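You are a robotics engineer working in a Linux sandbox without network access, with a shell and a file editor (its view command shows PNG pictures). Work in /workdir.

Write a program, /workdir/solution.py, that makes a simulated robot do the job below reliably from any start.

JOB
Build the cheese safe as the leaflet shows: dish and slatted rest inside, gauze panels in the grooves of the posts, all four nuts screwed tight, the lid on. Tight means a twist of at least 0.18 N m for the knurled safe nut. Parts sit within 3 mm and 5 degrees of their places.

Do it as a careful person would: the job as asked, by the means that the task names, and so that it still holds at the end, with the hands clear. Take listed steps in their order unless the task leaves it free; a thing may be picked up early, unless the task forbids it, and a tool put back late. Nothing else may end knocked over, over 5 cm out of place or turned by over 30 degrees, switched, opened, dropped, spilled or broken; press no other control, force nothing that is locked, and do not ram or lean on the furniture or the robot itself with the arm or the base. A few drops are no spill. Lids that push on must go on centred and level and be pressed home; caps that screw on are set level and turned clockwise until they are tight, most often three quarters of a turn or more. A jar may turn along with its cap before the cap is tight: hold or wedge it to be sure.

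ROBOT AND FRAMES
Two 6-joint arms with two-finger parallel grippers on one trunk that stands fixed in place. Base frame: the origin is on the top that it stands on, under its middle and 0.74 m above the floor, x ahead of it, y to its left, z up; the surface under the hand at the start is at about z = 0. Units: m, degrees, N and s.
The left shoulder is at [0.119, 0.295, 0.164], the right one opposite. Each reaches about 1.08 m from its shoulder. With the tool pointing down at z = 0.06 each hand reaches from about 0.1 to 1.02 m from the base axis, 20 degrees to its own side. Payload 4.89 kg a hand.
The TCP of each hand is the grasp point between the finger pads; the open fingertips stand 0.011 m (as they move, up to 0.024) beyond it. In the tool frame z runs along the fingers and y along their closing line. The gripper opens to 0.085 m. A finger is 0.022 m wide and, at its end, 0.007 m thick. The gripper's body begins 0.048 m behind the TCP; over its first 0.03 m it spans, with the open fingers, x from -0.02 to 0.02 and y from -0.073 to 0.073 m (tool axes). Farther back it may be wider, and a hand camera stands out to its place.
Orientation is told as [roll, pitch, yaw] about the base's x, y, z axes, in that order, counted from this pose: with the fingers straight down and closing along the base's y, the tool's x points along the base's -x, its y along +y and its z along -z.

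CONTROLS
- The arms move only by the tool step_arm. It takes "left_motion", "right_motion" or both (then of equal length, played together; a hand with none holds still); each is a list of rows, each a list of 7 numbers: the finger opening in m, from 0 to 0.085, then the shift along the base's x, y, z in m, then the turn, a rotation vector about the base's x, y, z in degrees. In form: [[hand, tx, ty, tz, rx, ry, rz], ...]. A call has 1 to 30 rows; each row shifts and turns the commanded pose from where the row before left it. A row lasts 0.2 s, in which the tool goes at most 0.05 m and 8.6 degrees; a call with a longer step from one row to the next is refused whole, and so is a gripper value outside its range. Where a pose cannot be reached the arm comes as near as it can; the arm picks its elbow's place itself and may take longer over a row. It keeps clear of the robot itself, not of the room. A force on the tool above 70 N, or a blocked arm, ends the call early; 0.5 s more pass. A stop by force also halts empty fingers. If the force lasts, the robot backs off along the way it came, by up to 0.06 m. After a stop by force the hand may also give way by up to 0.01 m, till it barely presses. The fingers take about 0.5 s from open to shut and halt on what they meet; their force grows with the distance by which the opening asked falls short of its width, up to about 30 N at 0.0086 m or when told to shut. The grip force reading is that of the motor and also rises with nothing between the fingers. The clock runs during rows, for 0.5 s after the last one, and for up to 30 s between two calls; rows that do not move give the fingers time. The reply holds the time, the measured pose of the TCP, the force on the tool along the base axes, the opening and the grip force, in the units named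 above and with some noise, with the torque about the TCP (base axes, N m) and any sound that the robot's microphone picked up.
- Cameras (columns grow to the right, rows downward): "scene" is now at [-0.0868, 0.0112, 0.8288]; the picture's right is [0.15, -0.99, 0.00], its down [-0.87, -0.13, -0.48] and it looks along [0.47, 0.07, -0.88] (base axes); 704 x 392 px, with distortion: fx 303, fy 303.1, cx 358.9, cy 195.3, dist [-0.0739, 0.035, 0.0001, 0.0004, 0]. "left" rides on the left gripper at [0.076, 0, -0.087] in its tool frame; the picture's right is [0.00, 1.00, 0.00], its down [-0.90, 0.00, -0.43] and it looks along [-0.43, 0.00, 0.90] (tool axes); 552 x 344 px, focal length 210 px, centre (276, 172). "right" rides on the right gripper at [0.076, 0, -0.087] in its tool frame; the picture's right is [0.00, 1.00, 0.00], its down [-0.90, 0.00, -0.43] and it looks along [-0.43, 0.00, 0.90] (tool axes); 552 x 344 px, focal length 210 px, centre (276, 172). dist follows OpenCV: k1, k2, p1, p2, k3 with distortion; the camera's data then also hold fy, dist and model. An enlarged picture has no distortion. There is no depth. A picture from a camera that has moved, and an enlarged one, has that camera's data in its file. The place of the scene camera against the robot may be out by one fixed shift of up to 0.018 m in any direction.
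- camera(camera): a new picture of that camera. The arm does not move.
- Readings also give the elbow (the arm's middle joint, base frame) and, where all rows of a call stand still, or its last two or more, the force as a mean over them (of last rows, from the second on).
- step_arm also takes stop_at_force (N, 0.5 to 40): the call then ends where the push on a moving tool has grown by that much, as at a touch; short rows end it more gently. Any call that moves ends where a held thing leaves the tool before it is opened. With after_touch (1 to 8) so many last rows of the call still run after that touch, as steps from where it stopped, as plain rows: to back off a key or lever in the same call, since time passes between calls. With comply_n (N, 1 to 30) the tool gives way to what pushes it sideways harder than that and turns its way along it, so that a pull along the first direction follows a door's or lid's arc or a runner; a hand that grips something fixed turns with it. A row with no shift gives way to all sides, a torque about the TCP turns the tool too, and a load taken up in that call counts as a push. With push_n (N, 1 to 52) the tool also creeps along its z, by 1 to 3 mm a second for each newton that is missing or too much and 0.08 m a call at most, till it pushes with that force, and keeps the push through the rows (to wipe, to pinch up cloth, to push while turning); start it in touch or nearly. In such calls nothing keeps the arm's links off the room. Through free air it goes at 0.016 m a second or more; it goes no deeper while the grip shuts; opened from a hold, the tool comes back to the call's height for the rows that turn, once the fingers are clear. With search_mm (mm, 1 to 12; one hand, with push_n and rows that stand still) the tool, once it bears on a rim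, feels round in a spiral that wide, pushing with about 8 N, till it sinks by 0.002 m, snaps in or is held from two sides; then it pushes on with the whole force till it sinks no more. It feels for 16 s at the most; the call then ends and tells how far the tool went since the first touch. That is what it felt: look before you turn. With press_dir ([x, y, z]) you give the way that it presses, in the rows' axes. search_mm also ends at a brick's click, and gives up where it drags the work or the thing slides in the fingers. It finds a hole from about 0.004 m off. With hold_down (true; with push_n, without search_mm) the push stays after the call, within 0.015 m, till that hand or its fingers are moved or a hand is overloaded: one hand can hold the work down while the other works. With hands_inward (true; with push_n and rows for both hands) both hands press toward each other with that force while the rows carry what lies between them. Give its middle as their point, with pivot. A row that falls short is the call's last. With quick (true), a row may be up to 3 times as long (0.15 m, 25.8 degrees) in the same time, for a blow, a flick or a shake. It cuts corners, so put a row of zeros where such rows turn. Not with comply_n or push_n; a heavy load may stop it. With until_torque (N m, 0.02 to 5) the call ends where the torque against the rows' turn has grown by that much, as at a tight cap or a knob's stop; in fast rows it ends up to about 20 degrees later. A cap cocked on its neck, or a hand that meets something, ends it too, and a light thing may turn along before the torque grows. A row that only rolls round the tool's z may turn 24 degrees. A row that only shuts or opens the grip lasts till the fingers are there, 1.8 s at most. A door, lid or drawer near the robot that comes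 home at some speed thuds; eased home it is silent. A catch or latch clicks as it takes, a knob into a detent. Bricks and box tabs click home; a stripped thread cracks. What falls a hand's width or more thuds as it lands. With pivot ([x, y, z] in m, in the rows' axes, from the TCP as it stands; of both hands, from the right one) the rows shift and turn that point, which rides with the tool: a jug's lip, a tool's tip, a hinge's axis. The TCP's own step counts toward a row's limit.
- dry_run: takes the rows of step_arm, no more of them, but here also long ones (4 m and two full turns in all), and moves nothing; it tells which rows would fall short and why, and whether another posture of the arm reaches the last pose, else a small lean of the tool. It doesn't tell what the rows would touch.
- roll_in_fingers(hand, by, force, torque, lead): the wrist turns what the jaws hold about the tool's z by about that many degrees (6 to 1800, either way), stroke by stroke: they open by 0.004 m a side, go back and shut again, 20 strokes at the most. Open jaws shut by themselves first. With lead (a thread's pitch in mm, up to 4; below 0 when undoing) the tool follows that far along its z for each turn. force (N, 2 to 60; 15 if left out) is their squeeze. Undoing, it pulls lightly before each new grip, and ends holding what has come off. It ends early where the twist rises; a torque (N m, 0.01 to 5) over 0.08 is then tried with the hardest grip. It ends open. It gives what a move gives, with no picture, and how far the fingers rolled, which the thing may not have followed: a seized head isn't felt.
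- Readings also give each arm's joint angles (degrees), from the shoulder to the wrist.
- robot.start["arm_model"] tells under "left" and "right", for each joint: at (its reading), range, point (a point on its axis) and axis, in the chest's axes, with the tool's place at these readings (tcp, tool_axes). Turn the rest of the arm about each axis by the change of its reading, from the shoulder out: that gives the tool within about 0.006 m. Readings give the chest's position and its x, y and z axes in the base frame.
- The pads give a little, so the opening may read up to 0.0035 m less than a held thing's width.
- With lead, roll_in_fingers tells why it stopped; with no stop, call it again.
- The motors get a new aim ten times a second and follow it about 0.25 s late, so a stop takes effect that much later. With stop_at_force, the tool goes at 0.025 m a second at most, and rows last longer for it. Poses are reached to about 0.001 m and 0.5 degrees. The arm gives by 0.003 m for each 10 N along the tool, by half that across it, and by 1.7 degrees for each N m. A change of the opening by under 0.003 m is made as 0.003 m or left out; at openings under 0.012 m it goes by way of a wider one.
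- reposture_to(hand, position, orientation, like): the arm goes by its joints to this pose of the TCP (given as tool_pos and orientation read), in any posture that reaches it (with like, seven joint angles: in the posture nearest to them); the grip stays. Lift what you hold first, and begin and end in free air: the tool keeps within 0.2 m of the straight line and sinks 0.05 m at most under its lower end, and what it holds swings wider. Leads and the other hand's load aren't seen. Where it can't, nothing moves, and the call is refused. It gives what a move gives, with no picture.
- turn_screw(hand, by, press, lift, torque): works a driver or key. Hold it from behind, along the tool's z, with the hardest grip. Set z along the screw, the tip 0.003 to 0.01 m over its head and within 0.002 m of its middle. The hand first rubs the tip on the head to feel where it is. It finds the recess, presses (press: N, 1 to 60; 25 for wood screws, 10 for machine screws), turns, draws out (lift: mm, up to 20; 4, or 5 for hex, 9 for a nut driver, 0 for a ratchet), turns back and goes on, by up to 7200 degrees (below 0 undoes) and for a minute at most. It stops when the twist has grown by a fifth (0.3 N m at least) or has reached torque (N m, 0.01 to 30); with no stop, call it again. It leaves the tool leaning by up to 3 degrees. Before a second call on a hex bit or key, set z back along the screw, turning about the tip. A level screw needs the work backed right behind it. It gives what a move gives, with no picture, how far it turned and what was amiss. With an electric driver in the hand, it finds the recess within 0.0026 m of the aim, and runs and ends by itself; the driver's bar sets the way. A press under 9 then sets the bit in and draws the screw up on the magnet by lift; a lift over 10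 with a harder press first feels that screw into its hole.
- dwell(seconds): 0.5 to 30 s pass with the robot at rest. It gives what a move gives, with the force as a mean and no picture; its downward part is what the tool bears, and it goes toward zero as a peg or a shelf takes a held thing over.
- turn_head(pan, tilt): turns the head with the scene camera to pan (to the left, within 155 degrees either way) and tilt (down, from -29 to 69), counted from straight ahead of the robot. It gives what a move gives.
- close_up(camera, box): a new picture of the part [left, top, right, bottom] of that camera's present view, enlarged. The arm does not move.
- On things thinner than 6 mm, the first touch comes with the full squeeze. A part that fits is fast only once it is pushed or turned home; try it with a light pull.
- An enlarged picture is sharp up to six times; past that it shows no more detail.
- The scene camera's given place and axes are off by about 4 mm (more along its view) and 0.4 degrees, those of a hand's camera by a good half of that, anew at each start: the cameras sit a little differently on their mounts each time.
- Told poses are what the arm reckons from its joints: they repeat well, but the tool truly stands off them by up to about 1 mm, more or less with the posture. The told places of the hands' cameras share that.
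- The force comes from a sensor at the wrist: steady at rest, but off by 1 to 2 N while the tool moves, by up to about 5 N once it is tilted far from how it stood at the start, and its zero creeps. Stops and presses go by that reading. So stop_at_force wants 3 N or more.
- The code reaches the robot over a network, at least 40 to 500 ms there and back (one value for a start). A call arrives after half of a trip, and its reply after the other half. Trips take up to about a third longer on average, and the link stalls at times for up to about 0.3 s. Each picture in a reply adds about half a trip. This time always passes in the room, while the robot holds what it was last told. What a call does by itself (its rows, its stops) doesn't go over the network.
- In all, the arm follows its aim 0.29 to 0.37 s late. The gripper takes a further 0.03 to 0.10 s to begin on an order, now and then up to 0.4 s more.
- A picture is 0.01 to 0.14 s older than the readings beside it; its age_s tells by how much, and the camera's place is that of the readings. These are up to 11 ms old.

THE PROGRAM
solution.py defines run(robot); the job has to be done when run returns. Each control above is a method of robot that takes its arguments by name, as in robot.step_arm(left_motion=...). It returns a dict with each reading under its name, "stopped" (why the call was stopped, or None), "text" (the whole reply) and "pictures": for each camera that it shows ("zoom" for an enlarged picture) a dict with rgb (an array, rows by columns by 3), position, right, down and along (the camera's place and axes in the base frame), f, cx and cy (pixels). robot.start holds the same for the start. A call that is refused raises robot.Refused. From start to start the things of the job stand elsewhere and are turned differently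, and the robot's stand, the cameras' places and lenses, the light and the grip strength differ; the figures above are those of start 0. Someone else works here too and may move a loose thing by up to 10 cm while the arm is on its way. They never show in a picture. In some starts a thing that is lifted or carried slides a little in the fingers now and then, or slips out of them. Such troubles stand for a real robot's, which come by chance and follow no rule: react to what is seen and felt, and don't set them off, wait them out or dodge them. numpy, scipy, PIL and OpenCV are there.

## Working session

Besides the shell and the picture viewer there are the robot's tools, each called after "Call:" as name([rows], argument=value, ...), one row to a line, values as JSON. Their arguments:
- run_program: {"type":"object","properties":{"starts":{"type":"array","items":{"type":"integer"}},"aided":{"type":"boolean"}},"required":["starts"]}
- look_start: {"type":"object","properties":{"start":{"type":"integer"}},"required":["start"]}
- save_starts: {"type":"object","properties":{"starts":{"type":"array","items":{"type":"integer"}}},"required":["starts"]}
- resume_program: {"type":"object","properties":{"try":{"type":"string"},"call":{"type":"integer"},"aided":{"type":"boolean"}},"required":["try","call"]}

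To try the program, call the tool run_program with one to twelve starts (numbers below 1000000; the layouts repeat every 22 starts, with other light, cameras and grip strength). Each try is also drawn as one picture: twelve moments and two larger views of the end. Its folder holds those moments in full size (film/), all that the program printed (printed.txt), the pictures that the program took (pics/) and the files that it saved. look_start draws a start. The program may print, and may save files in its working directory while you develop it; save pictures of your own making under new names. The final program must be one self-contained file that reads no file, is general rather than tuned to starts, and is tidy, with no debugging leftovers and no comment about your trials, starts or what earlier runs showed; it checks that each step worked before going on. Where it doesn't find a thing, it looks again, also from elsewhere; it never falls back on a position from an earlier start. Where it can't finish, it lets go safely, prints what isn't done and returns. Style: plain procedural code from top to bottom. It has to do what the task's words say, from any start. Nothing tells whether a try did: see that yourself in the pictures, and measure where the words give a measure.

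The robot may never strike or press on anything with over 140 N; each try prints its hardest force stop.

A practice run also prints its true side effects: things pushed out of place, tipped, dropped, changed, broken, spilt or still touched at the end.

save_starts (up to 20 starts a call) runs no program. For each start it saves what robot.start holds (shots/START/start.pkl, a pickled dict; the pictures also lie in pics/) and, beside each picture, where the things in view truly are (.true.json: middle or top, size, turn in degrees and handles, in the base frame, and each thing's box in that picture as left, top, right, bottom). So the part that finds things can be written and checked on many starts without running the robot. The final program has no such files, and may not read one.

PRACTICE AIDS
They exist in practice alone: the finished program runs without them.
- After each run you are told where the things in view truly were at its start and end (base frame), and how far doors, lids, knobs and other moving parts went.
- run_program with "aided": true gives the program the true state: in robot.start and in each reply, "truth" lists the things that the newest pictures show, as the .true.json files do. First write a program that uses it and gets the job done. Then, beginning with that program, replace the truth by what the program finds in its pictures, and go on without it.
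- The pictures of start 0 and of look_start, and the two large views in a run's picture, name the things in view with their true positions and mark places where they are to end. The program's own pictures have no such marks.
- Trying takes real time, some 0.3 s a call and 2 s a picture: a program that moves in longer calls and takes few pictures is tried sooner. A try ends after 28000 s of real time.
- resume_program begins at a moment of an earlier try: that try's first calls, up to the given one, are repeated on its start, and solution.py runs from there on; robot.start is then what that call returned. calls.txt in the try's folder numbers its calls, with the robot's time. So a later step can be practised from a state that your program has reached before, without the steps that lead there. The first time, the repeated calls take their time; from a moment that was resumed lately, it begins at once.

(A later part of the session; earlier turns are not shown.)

```bash
cd /workdir; cat > tab.py <<'E'
import json,glob,pickle,sys,collections
allb=collections.defaultdict(list)
for s in range(40):
    try: d=pickle.load(open(f'shots/{s}/start.pkl','rb'))
    except: continue
    seen={}
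    for c in ['scene','left','right']:
        for t in json.load(open(f'shots/{s}/pics/000_{c}.true.json'))['things']:
            seen[(t['name'],tuple(t.get('centre',[0])))]=t
    p=d['pictures']['scene']
    if s>=20: print(s,'L',d['left_tool_pos'],'R',d['right_tool_pos'],'cam',p['position'],p['f'],d.get('head pan, tilt'))
    for k,t in seen.items(): allb[t['name']].append((s,t))
for n,l in allb.items():
    if n in ('grooved safe post','long gauze panel','short gauze panel','safe top frame','cheese safe lid'): continue
    print(n)
    for s,t in l:
        if n in('cheese safe base','knurled safe nut','slatted cheese rest','little vinegar dish'):
            if s>=20: print('  ',s,t['centre'],t['yaw'],t['tilt'])
        else: print('  ',s,{k:v for k,v in t.items() if k not in('name','box')})
E
python3 tab.py
```

```text
20 L [0.6128, 0.3991, 0.3199] R [0.5557, -0.0785, 0.3358] cam [-0.1829 -0.7209  1.2768] 468.0 None
21 L [0.5467, 0.2497, 0.282] R [0.6535, -0.2815, 0.2716] cam [-0.1855 -0.7627  1.2881] 491.5 None
22 L [0.6134, 0.4847, 0.3222] R [0.5558, -0.0754, 0.2598] cam [ 0.0754 -0.8592  0.7638] 383.3 None
23 L [0.5786, 0.4499, 0.2482] R [0.5598, -0.0454, 0.3337] cam [-0.0882  0.0124  0.8278] 325.5 [9.8, 62.4]
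24 L [0.6532, 0.2829, 0.2714] R [0.6537, -0.282, 0.2714] cam [-0.3082  0.774   1.3493] 491.5 None
25 L [0.6179, 0.5152, 0.3193] R [0.5439, -0.136, 0.287] cam [-0.4588  1.1478  1.4384] 491.5 None
26 L [0.6535, 0.2819, 0.2718] R [0.5611, -0.0128, 0.3254] cam [-0.4031 -1.0086  1.4835] 491.5 None
27 L [0.5073, 0.2389, 0.3466] R [0.5449, -0.1311, 0.2954] cam [ 0.0608 -0.6649  1.0244] 378.7 None
28 L [0.569, 0.4438, 0.3138] R [0.5527, -0.0943, 0.2974] cam [-0.0805 -0.8014  1.284 ] 467.0 None
29 L [0.5261, 0.4306, 0.2631] R [0.5518, -0.1028, 0.2945] cam [ 0.0818 -0.8295  0.7212] 491.5 None
30 L [0.587, 0.3478, 0.3344] R [0.4682, -0.0776, 0.3534] cam [-0.0978 -0.6955  1.3288] 476.4 None
31 L [0.6188, 0.3185, 0.312] R [0.6038, -0.2371, 0.3005] cam [-0.3228  0.8139  1.175 ] 491.5 None
32 L [0.242, 0.3047, 0.332] R [0.3883, 0.0172, 0.3509] cam [-0.6042  1.0153  1.5059] 491.5 None
33 L [0.4963, 0.2623, 0.2729] R [0.5428, -0.1397, 0.3145] cam [ 0.0935 -0.8499  0.749 ] 475.0 None
34 L [0.4945, 0.4996, 0.2619] R [0.4745, 0.0163, 0.3285] cam [-0.3821  0.7021  0.7018] 491.5 None
35 L [0.336, 0.4501, 0.2883] R [0.4729, 0.0427, 0.2513] cam [ 0.0598 -0.7945  0.6942] 491.5 None
36 L [0.4468, 0.514, 0.3533] R [0.5609, -0.0219, 0.3182] cam [-0.0912  0.0132  0.8256] 308.2 [10.9, 64.2]
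37 L [0.6385, 0.3165, 0.3343] R [0.5699, -0.2105, 0.3161] cam [-0.4518  1.1194  1.3545] 491.5 None
38 L [0.5888, 0.2656, 0.3142] R [0.6383, -0.1984, 0.248] cam [-0.3109  0.5861  0.7769] 491.5 None
39 L [0.5102, 0.2332, 0.2822] R [0.6271, -0.2655, 0.3064] cam [-0.6328  0.9816  1.4097] 491.5 None
cheese safe base
   20 [0.228, 0.053, 0.08] -85.0 0
   21 [0.193, -0.013, 0.08] -92.0 0
   22 [0.189, 0.101, 0.08] -86.0 0
   23 [0.186, 0.068, 0.08] -67.0 0
   24 [0.21, 0.177, 0.08] -27.0 0
   25 [0.201, 0.06, 0.08] 99.0 0
   26 [0.196, 0.146, 0.08] 82.0 0
   27 [0.215, 0.055, 0.08] -102.0 0
   28 [0.192, 0.049, 0.08] 93.0 0
   29 [0.2, 0.059, 0.08] -126.0 0
   30 [0.212, 0.044, 0.08] 88.0 0
   31 [0.201, 0.023, 0.08] 116.0 0
   32 [0.211, 0.13, 0.08] 81.0 0
   33 [0.194, -0.01, 0.08] -176.0 0
   34 [0.167, 0.071, 0.08] -102.0 0
   35 [0.251, 0.161, 0.08] -124.0 0
   36 [0.224, 0.12, 0.08] 59.0 0
   37 [0.216, -0.039, 0.08] 122.0 0
   38 [0.209, 0.025, 0.08] -36.0 0
   39 [0.191, -0.056, 0.08] 179.0 0
little vinegar dish
   20 [0.61, 0.303, 0.018] 0.0 0
   21 [0.555, 0.202, 0.017] -57.0 25
   22 [0.581, 0.27, 0.015] -147.0 17
   23 [0.551, 0.24, 0.014] 110.0 14
   24 [0.562, 0.373, 0.018] 34.0 0
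   25 [0.635, 0.269, 0.018] -9.0 0
   26 [0.618, 0.343, 0.018] 3.0 0
   27 [0.636, 0.251, 0.018] -103.0 0
   28 [0.542, 0.299, 0.018] 124.0 0
   29 [0.607, 0.298, 0.018] 68.0 0
   30 [0.581, 0.27, 0.018] 28.0 0
   31 [0.644, 0.26, 0.018] -96.0 0
   32 [0.596, 0.342, 0.014] 166.0 16
   33 [0.606, 0.246, 0.014] -132.0 15
   34 [0.6, 0.366, 0.018] 94.0 0
   35 [0.566, 0.367, 0.018] 29.0 0
   36 [0.595, 0.341, 0.018] 24.0 0
   37 [0.563, 0.163, 0.018] 159.0 0
   38 [0.624, 0.193, 0.014] -49.0 14
   39 [0.608, 0.222, 0.018] -58.0 0
slatted cheese rest
   20 [0.587, 0.422, 0.026] 89.0 3
   21 [0.543, 0.373, 0.03] -74.0 0
   22 [0.567, 0.452, 0.03] -89.0 0
   23 [0.602, 0.5, 0.026] 86.0 3
   24 [0.576, 0.61, 0.022] 140.0 0
   25 [0.65, 0.484, 0.026] -117.0 3
   26 [0.632, 0.477, 0.03] 117.0 0
   27 [0.626, 0.422, 0.03] 100.0 0
   28 [0.595, 0.425, 0.03] 93.0 0
   29 [0.622, 0.446, 0.03] 93.0 0
   30 [0.624, 0.4, 0.03] 106.0 0
   31 [0.617, 0.424, 0.026] -65.0 3
   32 [0.638, 0.572, 0.026] 64.0 3
   33 [0.571, 0.403, 0.03] 100.0 0
   34 [0.554, 0.484, 0.03] -92.0 0
   35 [0.601, 0.56, 0.027] 107.0 7
   36 [0.563, 0.453, 0.03] 91.0 0
   37 [0.627, 0.386, 0.026] -31.0 3
   38 [0.627, 0.381, 0.03] -98.0 0
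   39 [0.591, 0.423, 0.026] -103.0 3
knurled safe nut
   20 [0.134, -0.22, 0.009] -178.0 0
   20 [0.215, -0.399, 0.017] -90.0 0
   20 [0.271, -0.347, 0.017] -90.0 0
   21 [0.179, -0.465, 0.017] -83.0 0
   21 [0.221, -0.397, 0.017] -90.0 0
   21 [0.221, -0.449, 0.017] -90.0 0
   22 [0.149, -0.229, 0.009] 124.0 0
   22 [0.205, -0.401, 0.017] 96.0 0
   22 [0.271, -0.347, 0.017] -90.0 0
   23 [0.096, -0.29, 0.009] -128.0 0
   23 [0.215, -0.399, 0.017] -90.0 0
   23 [0.271, -0.347, 0.017] -90.0 0
   23 [0.26, -0.416, 0.017] 38.0 0
   24 [0.146, -0.157, 0.009] -39.0 0
   24 [0.215, -0.299, 0.017] -90.0 0
   24 [0.271, -0.247, 0.017] -90.0 0
   25 [0.099, -0.274, 0.009] -4.0 0
   25 [0.265, -0.399, 0.017] -90.0 0
   25 [0.321, -0.347, 0.017] -90.0 0
   26 [0.265, -0.349, 0.017] -90.0 0
   26 [0.419, -0.089, 0.01] 127.0 8
   26 [0.309, -0.379, 0.012] 11.0 50
   27 [0.21, -0.43, 0.009] -160.0 0
   27 [0.277, -0.421, 0.017] 100.0 0
   27 [0.321, -0.397, 0.017] -90.0 0
   28 [0.176, -0.392, 0.009] 153.0 0
   28 [0.271, -0.347, 0.017] -90.0 0
   28 [0.271, -0.399, 0.017] -90.0 0
   29 [0.246, -0.356, 0.017] 89.0 0
   29 [0.321, -0.297, 0.017] -90.0 0
   29 [0.321, -0.349, 0.017] -90.0 0
   30 [0.241, -0.394, 0.017] -30.0 0
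   30 [0.321, -0.347, 0.017] -90.0 0
   30 [0.321, -0.399, 0.017] -90.0 0
   31 [0.23, -0.46, 0.01] 58.0 8
   31 [0.321, -0.397, 0.017] -90.0 0
   31 [0.321, -0.449, 0.017] -90.0 0
   32 [0.15, -0.145, 0.009] 36.0 0
   32 [0.244, -0.313, 0.017] -121.0 0
   32 [0.313, -0.253, 0.017] 44.0 0
   33 [0.401, -0.136, 0.009] 173.0 0
   33 [0.271, -0.347, 0.017] -90.0 0
   33 [0.271, -0.399, 0.017] -90.0 0
   34 [0.225, -0.342, 0.017] -102.0 0
   34 [0.271, -0.297, 0.017] -90.0 0
   34 [0.271, -0.349, 0.017] -90.0 0
   35 [0.197, -0.255, 0.017] 10.0 0
   35 [0.215, -0.299, 0.017] -90.0 0
   35 [0.256, -0.248, 0.017] 43.0 0
   36 [0.079, -0.22, 0.009] -10.0 0
   36 [0.204, -0.335, 0.013] -4.0 90
   36 [0.37, -0.34, 0.013] 180.0 90
   36 [0.271, -0.299, 0.017] -90.0 0
   37 [0.16, -0.379, 0.009] 120.0 0
   37 [0.275, -0.491, 0.017] 19.0 0
   37 [0.39, -0.236, 0.009] 86.0 0
   38 [0.149, -0.321, 0.009] 179.0 0
   38 [0.234, -0.479, 0.01] 87.0 8
   38 [0.321, -0.397, 0.017] -90.0 0
   39 [0.09, -0.298, 0.009] 138.0 0
   39 [0.271, -0.397, 0.017] -90.0 0
   39 [0.261, -0.446, 0.017] 60.0 0
safe shelf board
   0 {'centre': [0.568, 0.41, 0.004], 'size': [0.26, 0.11, 0.008], 'yaw': -89.0, 'tilt': 0, 'foot_top_z': [0.0, 0.008]}
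   13 {'centre': [0.54, 0.485, 0.004], 'size': [0.26, 0.11, 0.008], 'yaw': -90.0, 'tilt': 0, 'foot_top_z': [0.0, 0.008]}
   17 {'centre': [0.556, 0.314, 0.004], 'size': [0.26, 0.11, 0.008], 'yaw': -87.0, 'tilt': 0, 'foot_top_z': [0.0, 0.008]}
   23 {'centre': [0.54, 0.385, 0.004], 'size': [0.26, 0.11, 0.008], 'yaw': -90.0, 'tilt': 0, 'foot_top_z': [0.0, 0.008]}
   36 {'centre': [0.559, 0.457, 0.004], 'size': [0.26, 0.11, 0.008], 'yaw': -91.0, 'tilt': 0, 'foot_top_z': [0.0, 0.008]}
cheese safe leaflet
   2 {'centre': [0.581, -0.267, 0.133], 'size': [0.42, 0.193, 0.265], 'yaw': -89.0, 'tilt': 0, 'foot_top_z': [0.0, 0.265]}
   7 {'centre': [0.634, -0.325, 0.133], 'size': [0.42, 0.193, 0.265], 'yaw': -90.0, 'tilt': 0, 'foot_top_z': [0.0, 0.265]}
   11 {'centre': [0.577, -0.36, 0.133], 'size': [0.42, 0.193, 0.265], 'yaw': -90.0, 'tilt': 0, 'foot_top_z': [0.0, 0.265]}
   15 {'centre': [0.629, -0.433, 0.133], 'size': [0.42, 0.193, 0.265], 'yaw': -89.0, 'tilt': 0, 'foot_top_z': [0.0, 0.265]}
   17 {'centre': [0.577, -0.41, 0.133], 'size': [0.42, 0.193, 0.265], 'yaw': -90.0, 'tilt': 0, 'foot_top_z': [0.0, 0.265]}
   36 {'centre': [0.577, -0.26, 0.133], 'size': [0.42, 0.193, 0.265], 'yaw': -90.0, 'tilt': 0, 'foot_top_z': [0.0, 0.265]}
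linen napkin
   17 {'centre': [0.881, -0.112, 0.14], 'corners': [[1.033, 0.034, 0.142], [0.731, 0.037, 0.14], [0.723, -0.267, 0.141], [1.025, -0.269, 0.14]], 'top_z': 0.142, 'own_corners': [[0.723, -0.267, 0.141], [1.025, -0.269, 0.14], [1.033, 0.034, 0.142], [0.731, 0.037, 0.14]], 'lies_open': 1.0}
iron heat dial
   17 {'centre': [0.895, -0.559, 0.199], 'handles': [[0.895, -0.559, 0.2]], 'moves': 'turns', 'axis': [0.0, 0.0, -1.0], 'pivot': [0.895, -0.559, 0.194], 'now': 0.0, 'shut_open': [0.0, 270.0]}
safe panel board
   36 {'centre': [0.33, 0.485, 0.01], 'size': [0.27, 0.28, 0.02], 'yaw': -90.0, 'tilt': 0, 'foot_top_z': [0.0, 0.02]}
```

```bash
cd /workdir; mkdir -p v; cat > mont.py <<'E'
import sys,cv2,numpy as np
def mont(files,out,cols=2,scale=1.0,labels=True):
    ims=[cv2.imread(f) for f in files]
    h=max(i.shape[0] for i in ims);w=max(i.shape[1] for i in ims)
    rows=(len(ims)+cols-1)//cols
    M=np.zeros((rows*h,cols*w,3),np.uint8)
    for k,i in enumerate(ims):
        if labels: cv2.putText(i,files[k][-28:],(3,12),0,0.4,(0,255,255),1)
        M[k//cols*h:k//cols*h+i.shape[0],k%cols*w:k%cols*w+i.shape[1]]=i
    if scale!=1: M=cv2.resize(M,None,fx=scale,fy=scale,interpolation=cv2.INTER_AREA if scale<1 else cv2.INTER_CUBIC)
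    cv2.imwrite(out,M)
if __name__=='__main__':
    mont(sys.argv[4:],sys.argv[1],int(sys.argv[2]),float(sys.argv[3]))
E
python3 mont.py v/a.png 2 1 shots/{2,4,7,11,14,19}/pics/000_scene.png
```

```text
(no output)
```

View /workdir/v/a.png

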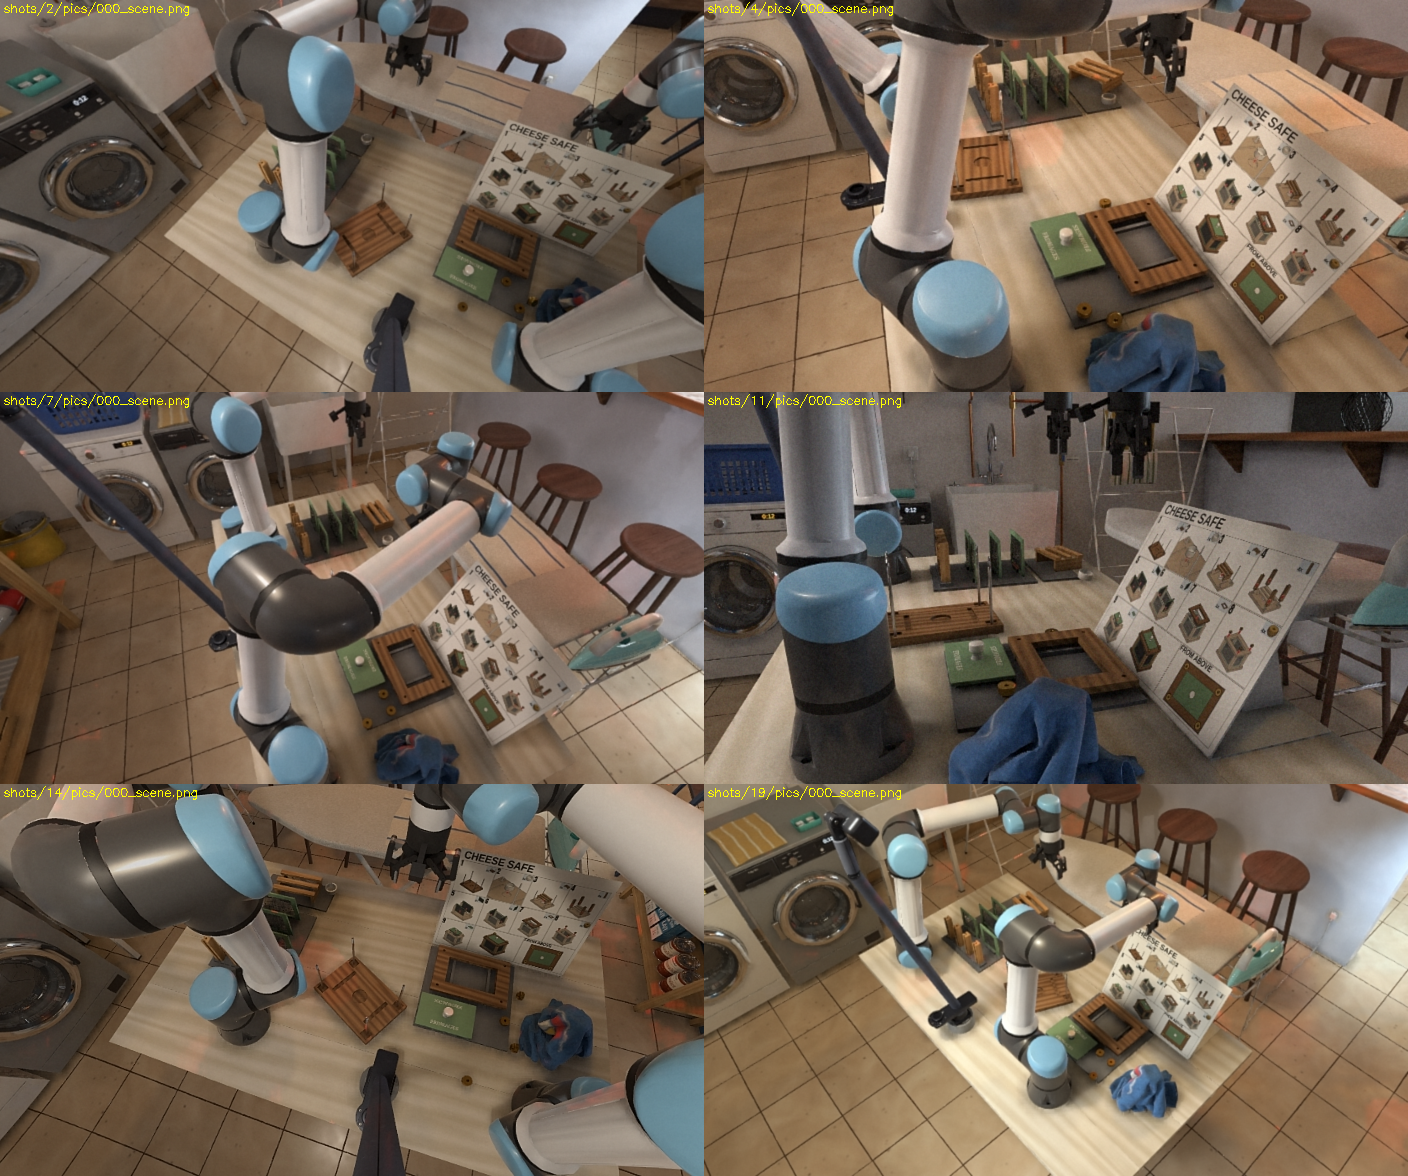

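```bash
cd /workdir; cat > lib0.py <<'E'
import numpy as np, cv2, time
from scipy.spatial.transform import Rotation as Rot
R0=np.diag([-1.,1,-1])
def ori(rpy): return Rot.from_euler('xyz',rpy,degrees=True).as_matrix()@R0
class S: pass
st=S()
def init(robot):
    st.r=robot; st.last=robot.start
    st.p={h:np.array(robot.start[h+'_tool_pos']) for h in('left','right')}
    st.R={h:ori(robot.start[h+'_orientation']) for h in('left','right')}
    st.g={h:0.085 for h in('left','right')}
def sync(h):
    st.p[h]=np.array(st.last[h+'_tool_pos']); st.R[h]=ori(st.last[h+'_orientation'])
def go(h,p=None,rpy=None,g=None,step=0.045,ang=8.0,R=None,**kw):
    p=st.p[h] if p is None else np.array(p,float)
    if R is None: R=st.R[h] if rpy is None else ori(rpy)
    if g is not None: st.g[h]=g
    d=p-st.p[h]; w=Rot.from_matrix(R@st.R[h].T).as_rotvec(degrees=True)
    n=max(1,int(np.ceil(max(np.linalg.norm(d)/step,np.linalg.norm(w)/ang))))
    rows=[[st.g[h],*(d/n),*(w/n)]]*n
    for i in range(0,n,30):
        st.last=st.r.step_arm(**{h+'_motion':[list(map(float,r)) for r in rows[i:i+30]]},**kw)
        if st.last['stopped']:
            print('STOP',st.last['stopped']); sync(h); return st.last
    st.p[h]=p; st.R[h]=R
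    return st.last
E
cat lib0.py > solution.py; cat >> solution.py <<'E'
def run(robot):
    init(robot)
    r=go('right',[0.40,-0.36,0.32],[0,-30,0]); print(r['text'], list(r['pictures']))
    r=robot.camera(camera='right'); print(r['text'], list(r['pictures']))
    for b in ([120,0,276,100],[276,0,432,100],[120,80,276,180],[276,80,432,180],[120,150,276,250],[276,150,432,250]):
        r=robot.close_up(camera='right',box=b)
    print(r['text'],{k:v for k,v in r['pictures']['zoom'].items() if k!='rgb'},r['pictures']['zoom']['rgb'].shape)
    r=go('right',[0.3,0.0,0.32],[0,0,0]); print(r['text'])
    robot.close_up(camera='scene',box=[440,70,560,130])
    robot.close_up(camera='scene',box=[440,120,560,190])
    r=go('right',[0.23,0.1,0.22],[0,25,0]); print(r['text'])
    robot.camera(camera='right')
    r=go('right',[0.3,-0.3,0.2],[0,25,0]); print(r['text'])
    robot.camera(camera='right')
    r=go('left',[0.3,0.385,0.25],[0,25,0]); print(r['text'])
    robot.camera(camera='left')
    r=go('left',[0.58,0.385,0.2],[0,25,0]); print(r['text'])
    robot.camera(camera='left')
E
```

```text
(no output)
```

Call:
run_program(starts=[0], aided=true)

```text
start 0: the program ran to its end; ended at 17 s after 19 calls; force stops 0; side effects: none; picture: runs/004_start0/film.png
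truly, at the start (base frame, m): cheese safe base middle [0.189, 0.101, 0.08], turned -86.0 degrees; grooved safe post middle [0.225, 0.352, 0.066], turned 90.0 degrees; grooved safe post middle [0.225, 0.286, 0.066], turned 90.0 degrees; long gauze panel middle [0.375, 0.385, 0.063], turned -90.0 degrees; long gauze panel middle [0.44, 0.385, 0.063], turned -90.0 degrees; short gauze panel middle [0.305, 0.454, 0.063], turned -90.0 degrees; short gauze panel middle [0.305, 0.316, 0.063], turned -90.0 degrees; little vinegar dish middle [0.581, 0.27, 0.015], turned -147.0 degrees; slatted cheese rest middle [0.567, 0.452, 0.03], turned -89.0 degrees; safe top frame middle [0.386, -0.285, 0.024], turned -90.0 degrees; cheese safe lid middle [0.242, -0.233, 0.03], turned -90.0 degrees; knurled safe nut middle [0.149, -0.229, 0.009], turned 124.0 degrees; knurled safe nut middle [0.205, -0.401, 0.017], turned 96.0 degrees; knurled safe nut middle [0.271, -0.347, 0.017], turned -90.0 degrees; knurled safe nut middle [0.271, -0.399, 0.017], turned -90.0 degrees; safe shelf board middle [0.568, 0.41, 0.004], turned -89.0 degrees
truly, at the end (base frame, m): cheese safe base middle [0.189, 0.101, 0.08], turned -86.0 degrees; grooved safe post middle [0.225, 0.484, 0.066], turned 90.0 degrees; grooved safe post middle [0.225, 0.352, 0.066], turned 90.0 degrees; grooved safe post middle [0.225, 0.286, 0.066], turned 90.0 degrees; long gauze panel middle [0.375, 0.385, 0.063], turned -90.0 degrees; long gauze panel middle [0.44, 0.385, 0.063], turned -90.0 degrees; short gauze panel middle [0.305, 0.316, 0.063], turned -90.0 degrees; little vinegar dish middle [0.581, 0.27, 0.015], turned -147.0 degrees; slatted cheese rest middle [0.567, 0.452, 0.03], turned -89.0 degrees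; safe top frame middle [0.386, -0.285, 0.024], turned -90.0 degrees; cheese safe lid middle [0.242, -0.233, 0.03], turned -90.0 degrees; knurled safe nut middle [0.149, -0.229, 0.009], turned 124.0 degrees; knurled safe nut middle [0.205, -0.401, 0.017], turned 96.0 degrees; knurled safe nut middle [0.271, -0.347, 0.017], turned -90.0 degrees; knurled safe nut middle [0.271, -0.399, 0.017], turned -90.0 degrees; safe lid board middle [0.33, -0.285, 0.009], turned -90.0 degrees
position: [-0.0, -0.0001, 0.164]
chest axes: [[1.0, 0.0001, 0.0], [-0.0001, 1.0, 0.0], [0.0, 0.0, 1.0]]
head pan, tilt: [8.8, 61.6]
clock: 12.0
left_tool_pos: [0.5093, 0.4832, 0.2837]
left_orientation: [-0.1, 0.1, 0.0]
left_force: [0.3, 0.0, -0.1]
left_torque: [0.0, 0.05, 0.0]
left_grip_width: 0.0852
left_grasp_force: 0.1
left_joint angles: [-25.2, -7.2, 0.0, 105.9, 98.6, 90.0, -25.2]
left_elbow: [0.015, 0.3911, 0.586]
right_tool_pos: [0.2999, -0.2994, 0.1994]
right_orientation: [0.1, 24.9, -0.1]
right_force: [0.3, -0.1, -0.1]
right_torque: [-0.02, 0.07, 0.0]
right_grip_width: 0.0852
right_grasp_force: 0.1
right_joint angles: [-2.3, -17.9, 0.0, 123.8, 81.0, 90.9, -2.0]
right_elbow: [-0.0701, -0.4079, 0.5679]
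right joints allow a turn about the tool's z of: [170.0, -170.0]
chest position: [-0.0, -0.0001, 0.164]
chest axes: [[1.0, -0.0001, 0.0], [0.0001, 1.0, 0.0], [0.0, 0.0, 1.0]]
head pan, tilt: [8.8, 61.6]
clock: 14.3
left_tool_pos: [0.2997, 0.3852, 0.2501]
left_orientation: [0.2, 24.7, 0.1]
left_force: [0.8, 0.5, 0.2]
left_torque: [-0.07, 0.09, 0.05]
left_grip_width: 0.0852
left_grasp_force: 0.0
left_joint angles: [-17.0, -22.9, 0.0, 119.5, 72.9, 97.2, -15.5]
left_elbow: [-0.0959, 0.3649, 0.5559]
right_tool_pos: [0.3003, -0.2993, 0.1995]
right_orientation: [-0.2, 24.9, -0.1]
right_force: [0.4, 0.3, -0.7]
right_torque: [-0.06, 0.12, 0.02]
right_grip_width: 0.0852
right_grasp_force: 0.1
right_joint angles: [-2.1, -17.8, 0.0, 123.8, 81.0, 91.0, -1.8]
right_elbow: [-0.0701, -0.4079, 0.5689]
left joints allow a turn about the tool's z of: [160.0, -190.0]
chest position: [-0.0, -0.0001, 0.164]
chest axes: [[1.0, 0.0, 0.0], [0.0, 1.0, 0.0], [0.0, 0.0, 1.0]]
head pan, tilt: [8.8, 61.6]
clock: 16.9
left_tool_pos: [0.5803, 0.3843, 0.2004]
left_orientation: [0.1, 25.0, 0.0]
left_force: [1.2, 0.7, -0.3]
left_torque: [-0.12, 0.16, 0.06]
left_grip_width: 0.0852
left_grasp_force: 0.0
left_joint angles: [-9.1, 19.2, 0.0, 86.1, 80.7, 93.9, -8.2]
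left_elbow: [0.199, 0.4351, 0.5651]
right_tool_pos: [0.3004, -0.2994, 0.1996]
right_orientation: [-0.2, 24.9, -0.1]
right_force: [0.3, 0.4, 0.0]
right_torque: [-0.08, 0.06, 0.03]
right_grip_width: 0.0852
right_grasp_force: 0.0
right_joint angles: [-2.1, -17.9, 0.0, 123.8, 81.1, 91.0, -1.8]
right_elbow: [-0.0701, -0.4079, 0.5689]
left joints allow a turn about the tool's z of: [160.0, -180.0]
chest position: [0.0001, -0.0001, 0.164]
chest axes: [[1.0, -0.0001, 0.0], [0.0001, 1.0, 0.0], [0.0, 0.0, 1.0]]
head pan, tilt: [8.8, 61.6]
```

```bash
cd /workdir; ls runs/004_start0 runs/004_start0/pics; head -80 runs/004_start0/printed.txt; cat runs/004_start0/calls.txt
```

```text
runs/004_start0:
calls.txt
film
film.png
pics
printed.txt
solution.py

runs/004_start0/pics:
000_left.json
000_left.png
000_right.json
000_right.png
000_scene.json
000_scene.png
002_right.json
002_right.png
003_zoom.json
003_zoom.png
004_zoom.json
004_zoom.png
005_zoom.json
005_zoom.png
006_zoom.json
006_zoom.png
007_zoom.json
007_zoom.png
008_zoom.json
008_zoom.png
011_zoom.json
011_zoom.png
012_zoom.json
012_zoom.png
014_right.json
014_right.png
017_right.json
017_right.png
019_left.json
019_left.png
021_left.json
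021_left.png
clock: 2.4
left_tool_pos: [0.5093, 0.4832, 0.2837]
left_orientation: [-0.1, 0.1, 0.0]
left_force: [0.4, -0.2, -0.1]
left_torque: [0.02, 0.05, 0.0]
left_grip_width: 0.0852
left_grasp_force: 0.0
left_joint angles: [-25.2, -7.2, 0.0, 105.9, 98.6, 90.0, -25.2]
left_elbow: [0.015, 0.3911, 0.586]
right_tool_pos: [0.4001, -0.3594, 0.3195]
right_orientation: [-0.1, -30.2, -0.1]
right_force: [0.1, -0.9, 0.7]
right_torque: [0.08, 0.06, 0.06]
right_grip_width: 0.0852
right_grasp_force: 0.1
right_joint angles: [-20.5, -44.2, 0.0, 132.4, 116.8, 80.0, -17.8]
right_elbow: [-0.2149, -0.31, 0.4679]
right joints allow a turn about the tool's z of: [190.0, -150.0]
chest position: [-0.0, -0.0001, 0.164]
chest axes: [[1.0, -0.0001, 0.0], [0.0001, 1.0, 0.0], [0.0, 0.0, 1.0]]
head pan, tilt: [8.8, 61.6] []
taken ['right']
3.44 times; it has an f, cx and cy of its own {'position': array([ 0.292 , -0.3586,  0.357 ]), 'right': array([ 0.0059,  1.    , -0.0038]), 'down': array([ 5.654e-01, -2.000e-04,  8.248e-01]), 'along': array([ 0.8248, -0.007 , -0.5654]), 'f': 723.3, 'cx': 7.7, 'cy': 75.7, 'age_s': 0.017} (344, 552, 3)
clock: 6.8
left_tool_pos: [0.5092, 0.4834, 0.2837]
left_orientation: [-0.1, 0.1, 0.0]
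left_force: [0.0, 0.1, -0.2]
left_torque: [-0.02, 0.01, 0.0]
left_grip_width: 0.0852
left_grasp_force: 0.0
left_joint angles: [-25.2, -7.2, 0.0, 105.9, 98.6, 90.0, -25.2]
left_elbow: [0.015, 0.3911, 0.586]
right_tool_pos: [0.2996, 0.0004, 0.3199]
right_orientation: [-0.2, -0.3, -0.2]
right_force: [-0.5, -0.1, -0.4]
right_torque: [-0.01, -0.05, -0.01]
right_grip_width: 0.0852
right_grasp_force: 0.2
right_joint angles: [44.4, -3.5, 0.0, 97.4, 93.9, 90.4, 44.6]
right_elbow: [0.0371, -0.4329, 0.5879]
right joints allow a turn about the tool's z of: [130.0, -220.0]
chest position: [-0.0, -0.0001, 0.164]
chest axes: [[1.0, 0.0001, 0.0], [-0.0001, 1.0, 0.0], [0.0, 0.0, 1.0]]
head pan, tilt: [8.8, 61.6]
clock: 8.9
left_tool_pos: [0.5092, 0.4834, 0.2837]
left_orientation: [-0.1, 0.1, 0.0]
left_force: [0.1, 0.1, -0.2]
left_torque: [-0.01, 0.02, 0.0]
left_grip_width: 0.0852
left_grasp_force: 0.1
left_joint angles: [-25.2, -7.2, 0.0, 105.9, 98.6, 90.0, -25.2]
left_elbow: [0.015, 0.3911, 0.586]
right_tool_pos: [0.2305, 0.1004, 0.22]
right_orientation: [-0.3, 24.8, -0.1]
right_force: [-0.1, 0.1, 0.0]
right_torque: [-0.02, 0.0, 0.04]
right_grip_width: 0.0852
right_grasp_force: 0.0
right_joint angles: [49.3, 13.7, 0.0, 92.4, 89.0, 71.6, 46.5]
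right_elbow: [0.1199, -0.3389, 0.577]
right joints allow a turn about the tool's z of: [120.0, -220.0]
chest position: [-0.0, -0.0001, 0.164]
chest axes: [[1.0, 0.0001, 0.0], [-0.0001, 1.0, 0.0], [0.0, 0.0, 1.0]]
head pan, tilt: [8.8, 61.6]
clock: 12.0
left_tool_pos: [0.5093, 0.4832, 0.2837]
left_orientation: [-0.1, 0.1, 0.0]
left_force: [0.3, 0.0, -0.1]
left_torque: [0.0, 0.05, 0.0]
left_grip_width: 0.0852
left_grasp_force: 0.1
left_joint angles: [-25.2, -7.2, 0.0, 105.9, 98.6, 90.0, -25.2]
left_elbow: [0.015, 0.3911, 0.586]
right_tool_pos: [0.2999, -0.2994, 0.1994]
right_orientation: [0.1, 24.9, -0.1]
right_force: [0.3, -0.1, -0.1]
right_torque: [-0.02, 0.07, 0.0]
right_grip_width: 0.0852
right_grasp_force: 0.1
1 2.4 s step_arm
2 2.5 s camera
3 2.8 s close_up
4 3.0 s close_up
5 3.3 s close_up
6 3.5 s close_up
7 3.8 s close_up
8 4.0 s close_up
9 6.8 s step_arm
10 7.0 s close_up
11 7.2 s close_up
12 8.9 s step_arm
13 9.1 s camera
14 12.0 s step_arm
15 12.2 s camera
16 14.3 s step_arm
17 14.5 s camera
18 16.9 s step_arm
19 17.1 s camera
```

View /workdir/runs/004_start0/film.png

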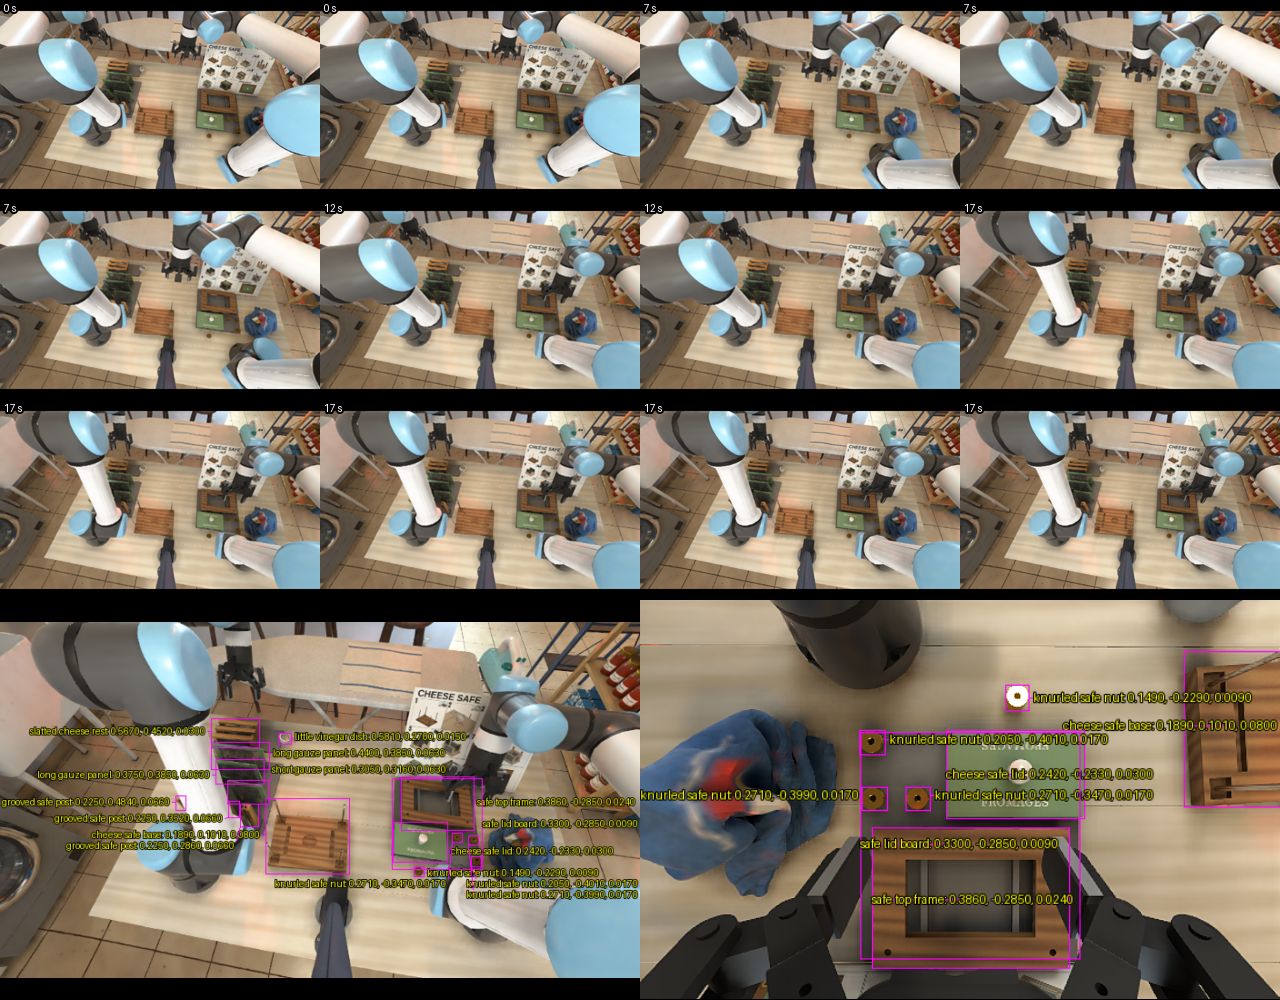

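```bash
cd /workdir; python3 -c "
import cv2,numpy as np
P='runs/004_start0/pics/'
L=lambda n: cv2.rotate(cv2.imread(P+n),cv2.ROTATE_180)
M=np.vstack([np.hstack([L('008_zoom.png'),L('007_zoom.png')]),np.hstack([L('006_zoom.png'),L('005_zoom.png')]),np.hstack([L('004_zoom.png'),L('003_zoom.png')])])
cv2.imwrite('v/a.png',M)
"; python3 mont.py v/b.png 2 1.3 runs/004_start0/pics/{002_right,014_right,017_right,019_left,021_left}.png
```

```text
(no output)
```

View /workdir/v/a.png

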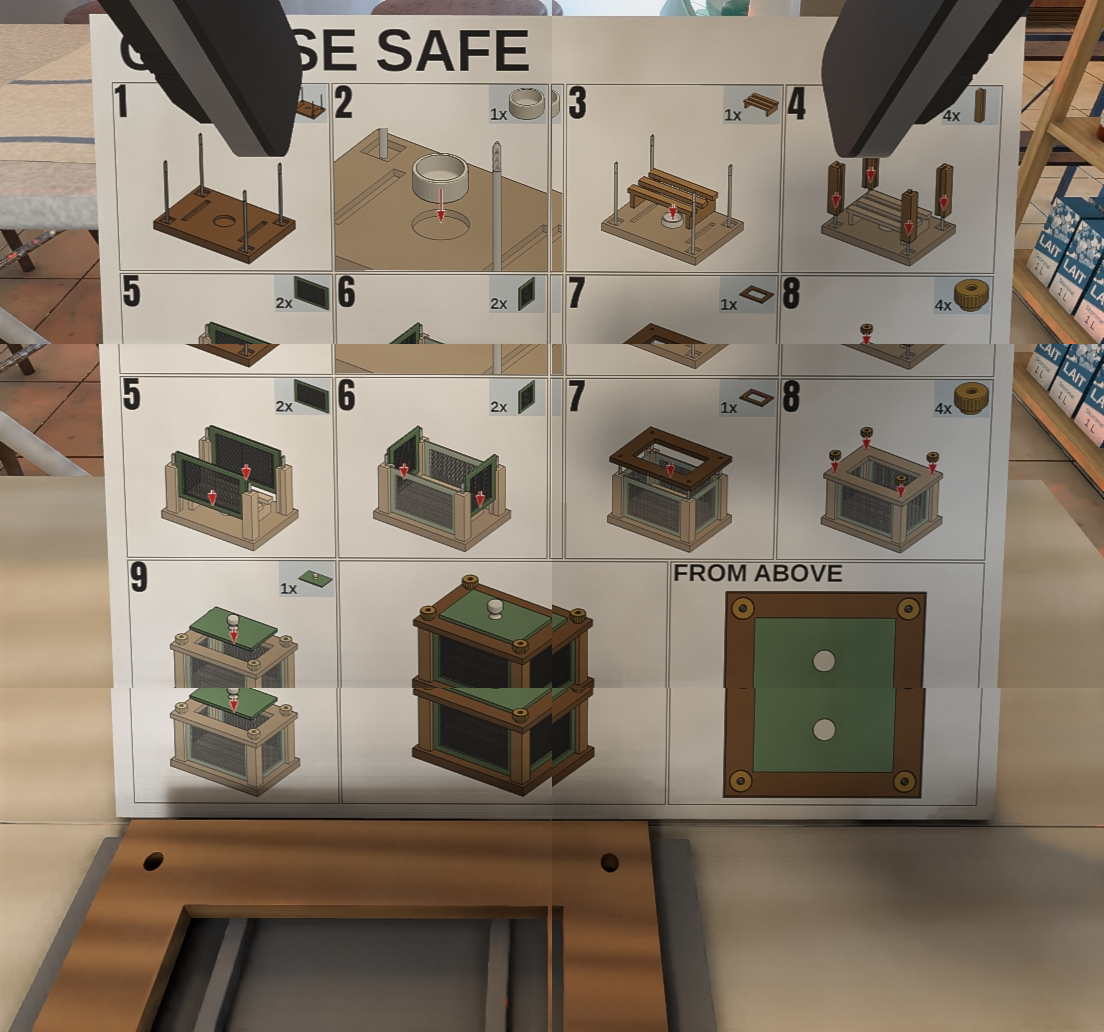

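View /workdir/v/b.png

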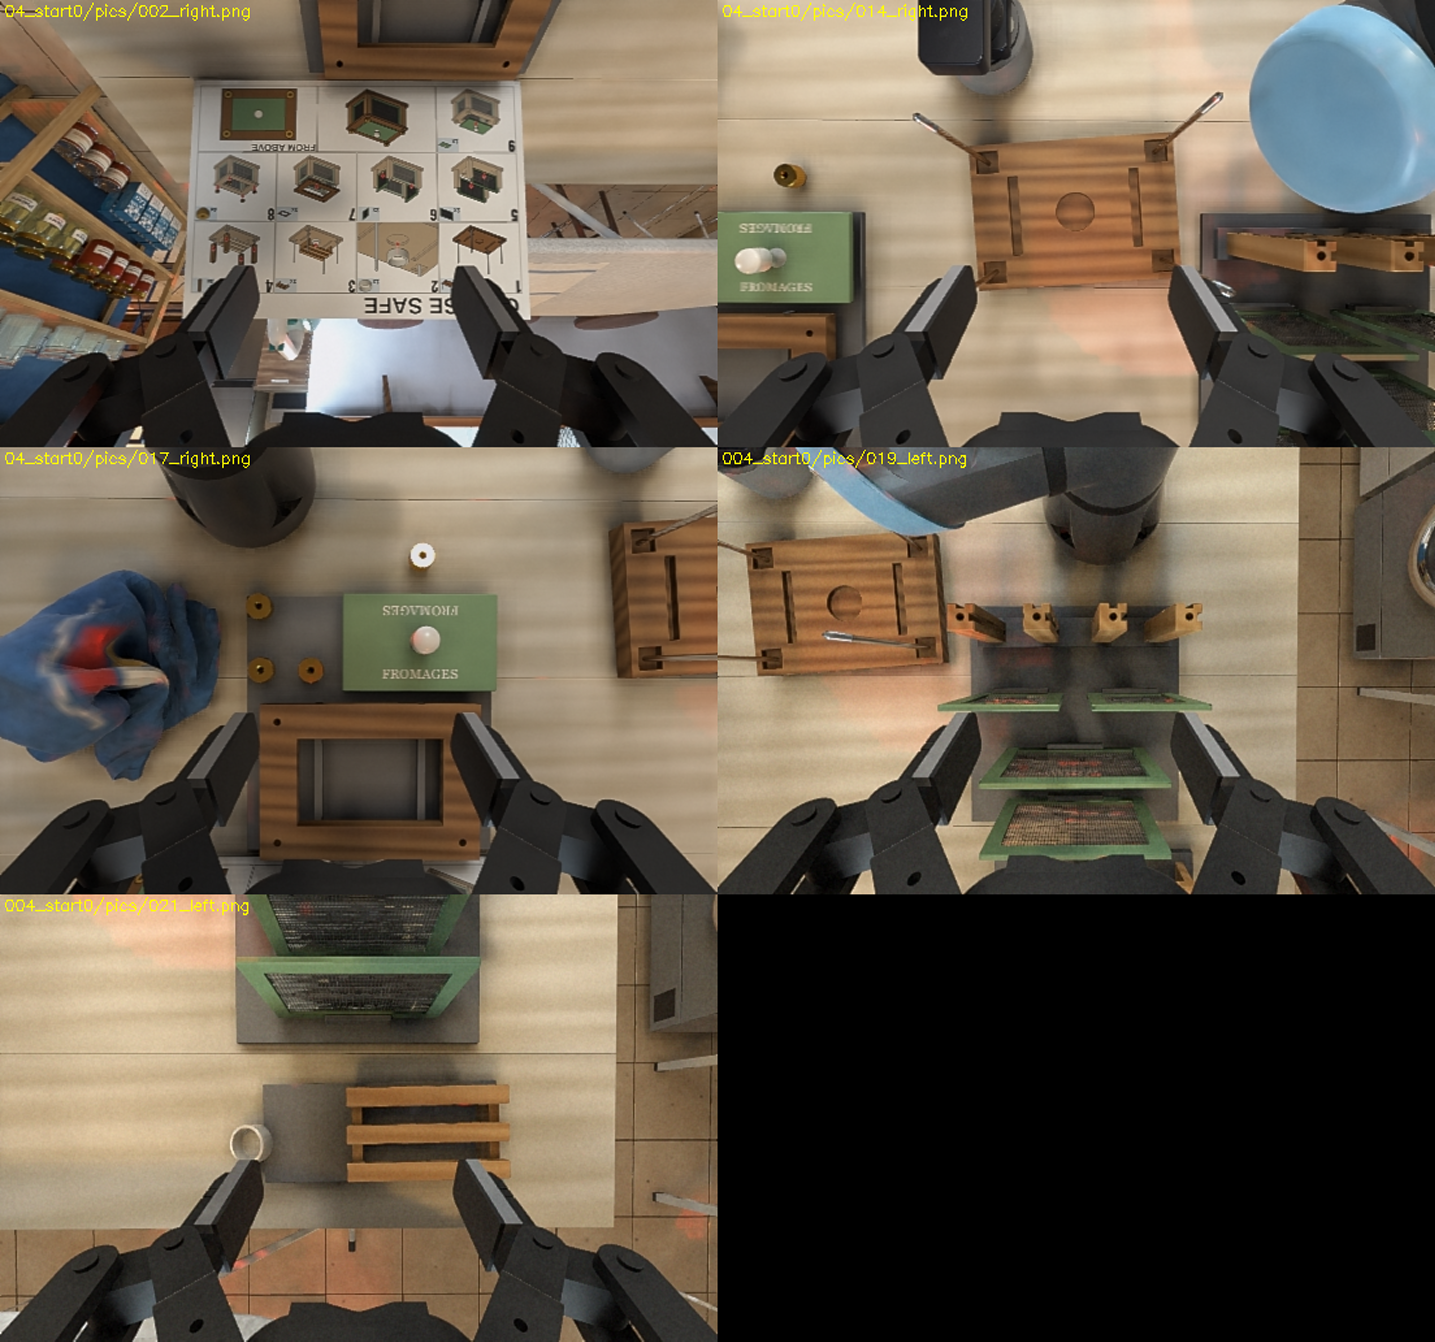

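```bash
cd /workdir; cat >> lib0.py <<'E'
def proj(pic,P):
    d=np.asarray(P,float)-pic['position']
    z=d@pic['along']
    return np.stack([pic['cx']+pic['f']*(d@pic['right'])/z, pic['cy']+pic['f']*(d@pic['down'])/z],-1)
def shot(h): return st.r.camera(camera=h)['pictures'][h]
def zoom(h,pic,P,k):
    u,v=proj(pic,P); w=276/k; hh=172/k
    u=min(max(u,w),552-w); v=min(max(v,hh),344-hh)
    return st.r.close_up(camera=h,box=[int(round(x)) for x in(u-w,v-hh,u+w,v+hh)])['pictures']['zoom']
def aim(h,P,dist,yaw,pitch,**kw):
    R=ori([0,pitch,yaw])
    cam=np.array([0.076,0,-0.087]); al=np.array([-0.43,0,0.903]); dn=np.array([-0.903,0,-0.43])
    ray=al-0.25*dn; ray/=np.linalg.norm(ray)
    p=np.array(P)-R@(cam+dist*ray)
    print('aim',h,P,p.round(3))
    go(h,p,R=R,**kw)
    st.r.dwell(seconds=0.5)
    return shot(h)
E
cat lib0.py > solution.py; cat >> solution.py <<'E'
def run(robot):
    init(robot)
    go('right',[0.3,0.0,0.32],[0,0,0])
    c,s=np.cos(np.radians(-86)),np.sin(np.radians(-86))
    B=lambda x,y,z:[0.189+c*x-s*y,0.101+s*x+c*y,z]
    pic=aim('right',B(0,0,0.016),0.3,4,12)
    zoom('right',pic,B(0,0,0.016),2.5)
    for a in(-1,1):
        for b in(-1,1): zoom('right',pic,B(a*.095,b*.06,0.016),6)
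    zoom('right',pic,B(0,0,0.016),6)
    pic=aim('right',B(0,0,0.016),0.3,184-90,12)
    zoom('right',pic,B(0,0,0.016),2.)
    go('right',[0.35,0.0,0.32],[0,0,90])
    pic=aim('right',B(0.095,0.06,0.12),0.18,90,-30)
    zoom('right',pic,B(0.095,0.06,0.14),4)
    zoom('right',pic,B(0.095,0.06,0.016),5)
    go('right',[0.3,-0.2,0.32],[0,0,0])
    pic=aim('right',[0.271,-0.37,0.02],0.16,0,10)
    zoom('right',pic,[0.271,-0.37,0.02],3)
    pic=aim('right',[0.149,-0.229,0.01],0.2,180-30,-35)
    zoom('right',pic,[0.149,-0.229,0.01],6)
    zoom('right',pic,[0.242,-0.233,0.03],3)
    go('right',[0.3,-0.2,0.32],[0,0,0])
    pic=aim('right',[0.386,-0.285,0.03],0.26,0,20)
    zoom('right',pic,[0.386,-0.285,0.03],2)
    pic=aim('left',[0.225,0.352,0.124],0.16,0,12)
    zoom('left',pic,[0.225,0.352,0.124],6)
    zoom('left',pic,[0.225,0.418,0.06],3)
    go('left',[0.3,0.4,0.3],[0,0,-90])
    pic=aim('left',[0.305,0.45,0.06],0.25,-90,-20)
    zoom('left',pic,[0.225,0.484,0.03],4)
    zoom('left',pic,[0.305,0.454,0.03],4)
    go('left',[0.5,0.4,0.3],[0,0,0])
    pic=aim('left',[0.567,0.452,0.05],0.18,0,12)
    zoom('left',pic,[0.567,0.452,0.05],2.2)
    pic=aim('left',[0.581,0.27,0.015],0.16,0,0)
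    zoom('left',pic,[0.581,0.27,0.015],6)
    go('left',[0.6,0.4,0.3],[0,0,-120])
    pic=aim('left',[0.567,0.452,0.03],0.22,-140,-30)
    zoom('left',pic,[0.567,0.452,0.03],2.5)
    zoom('left',pic,[0.44,0.385,0.06],2.)
E
```

```text
(no output)
```

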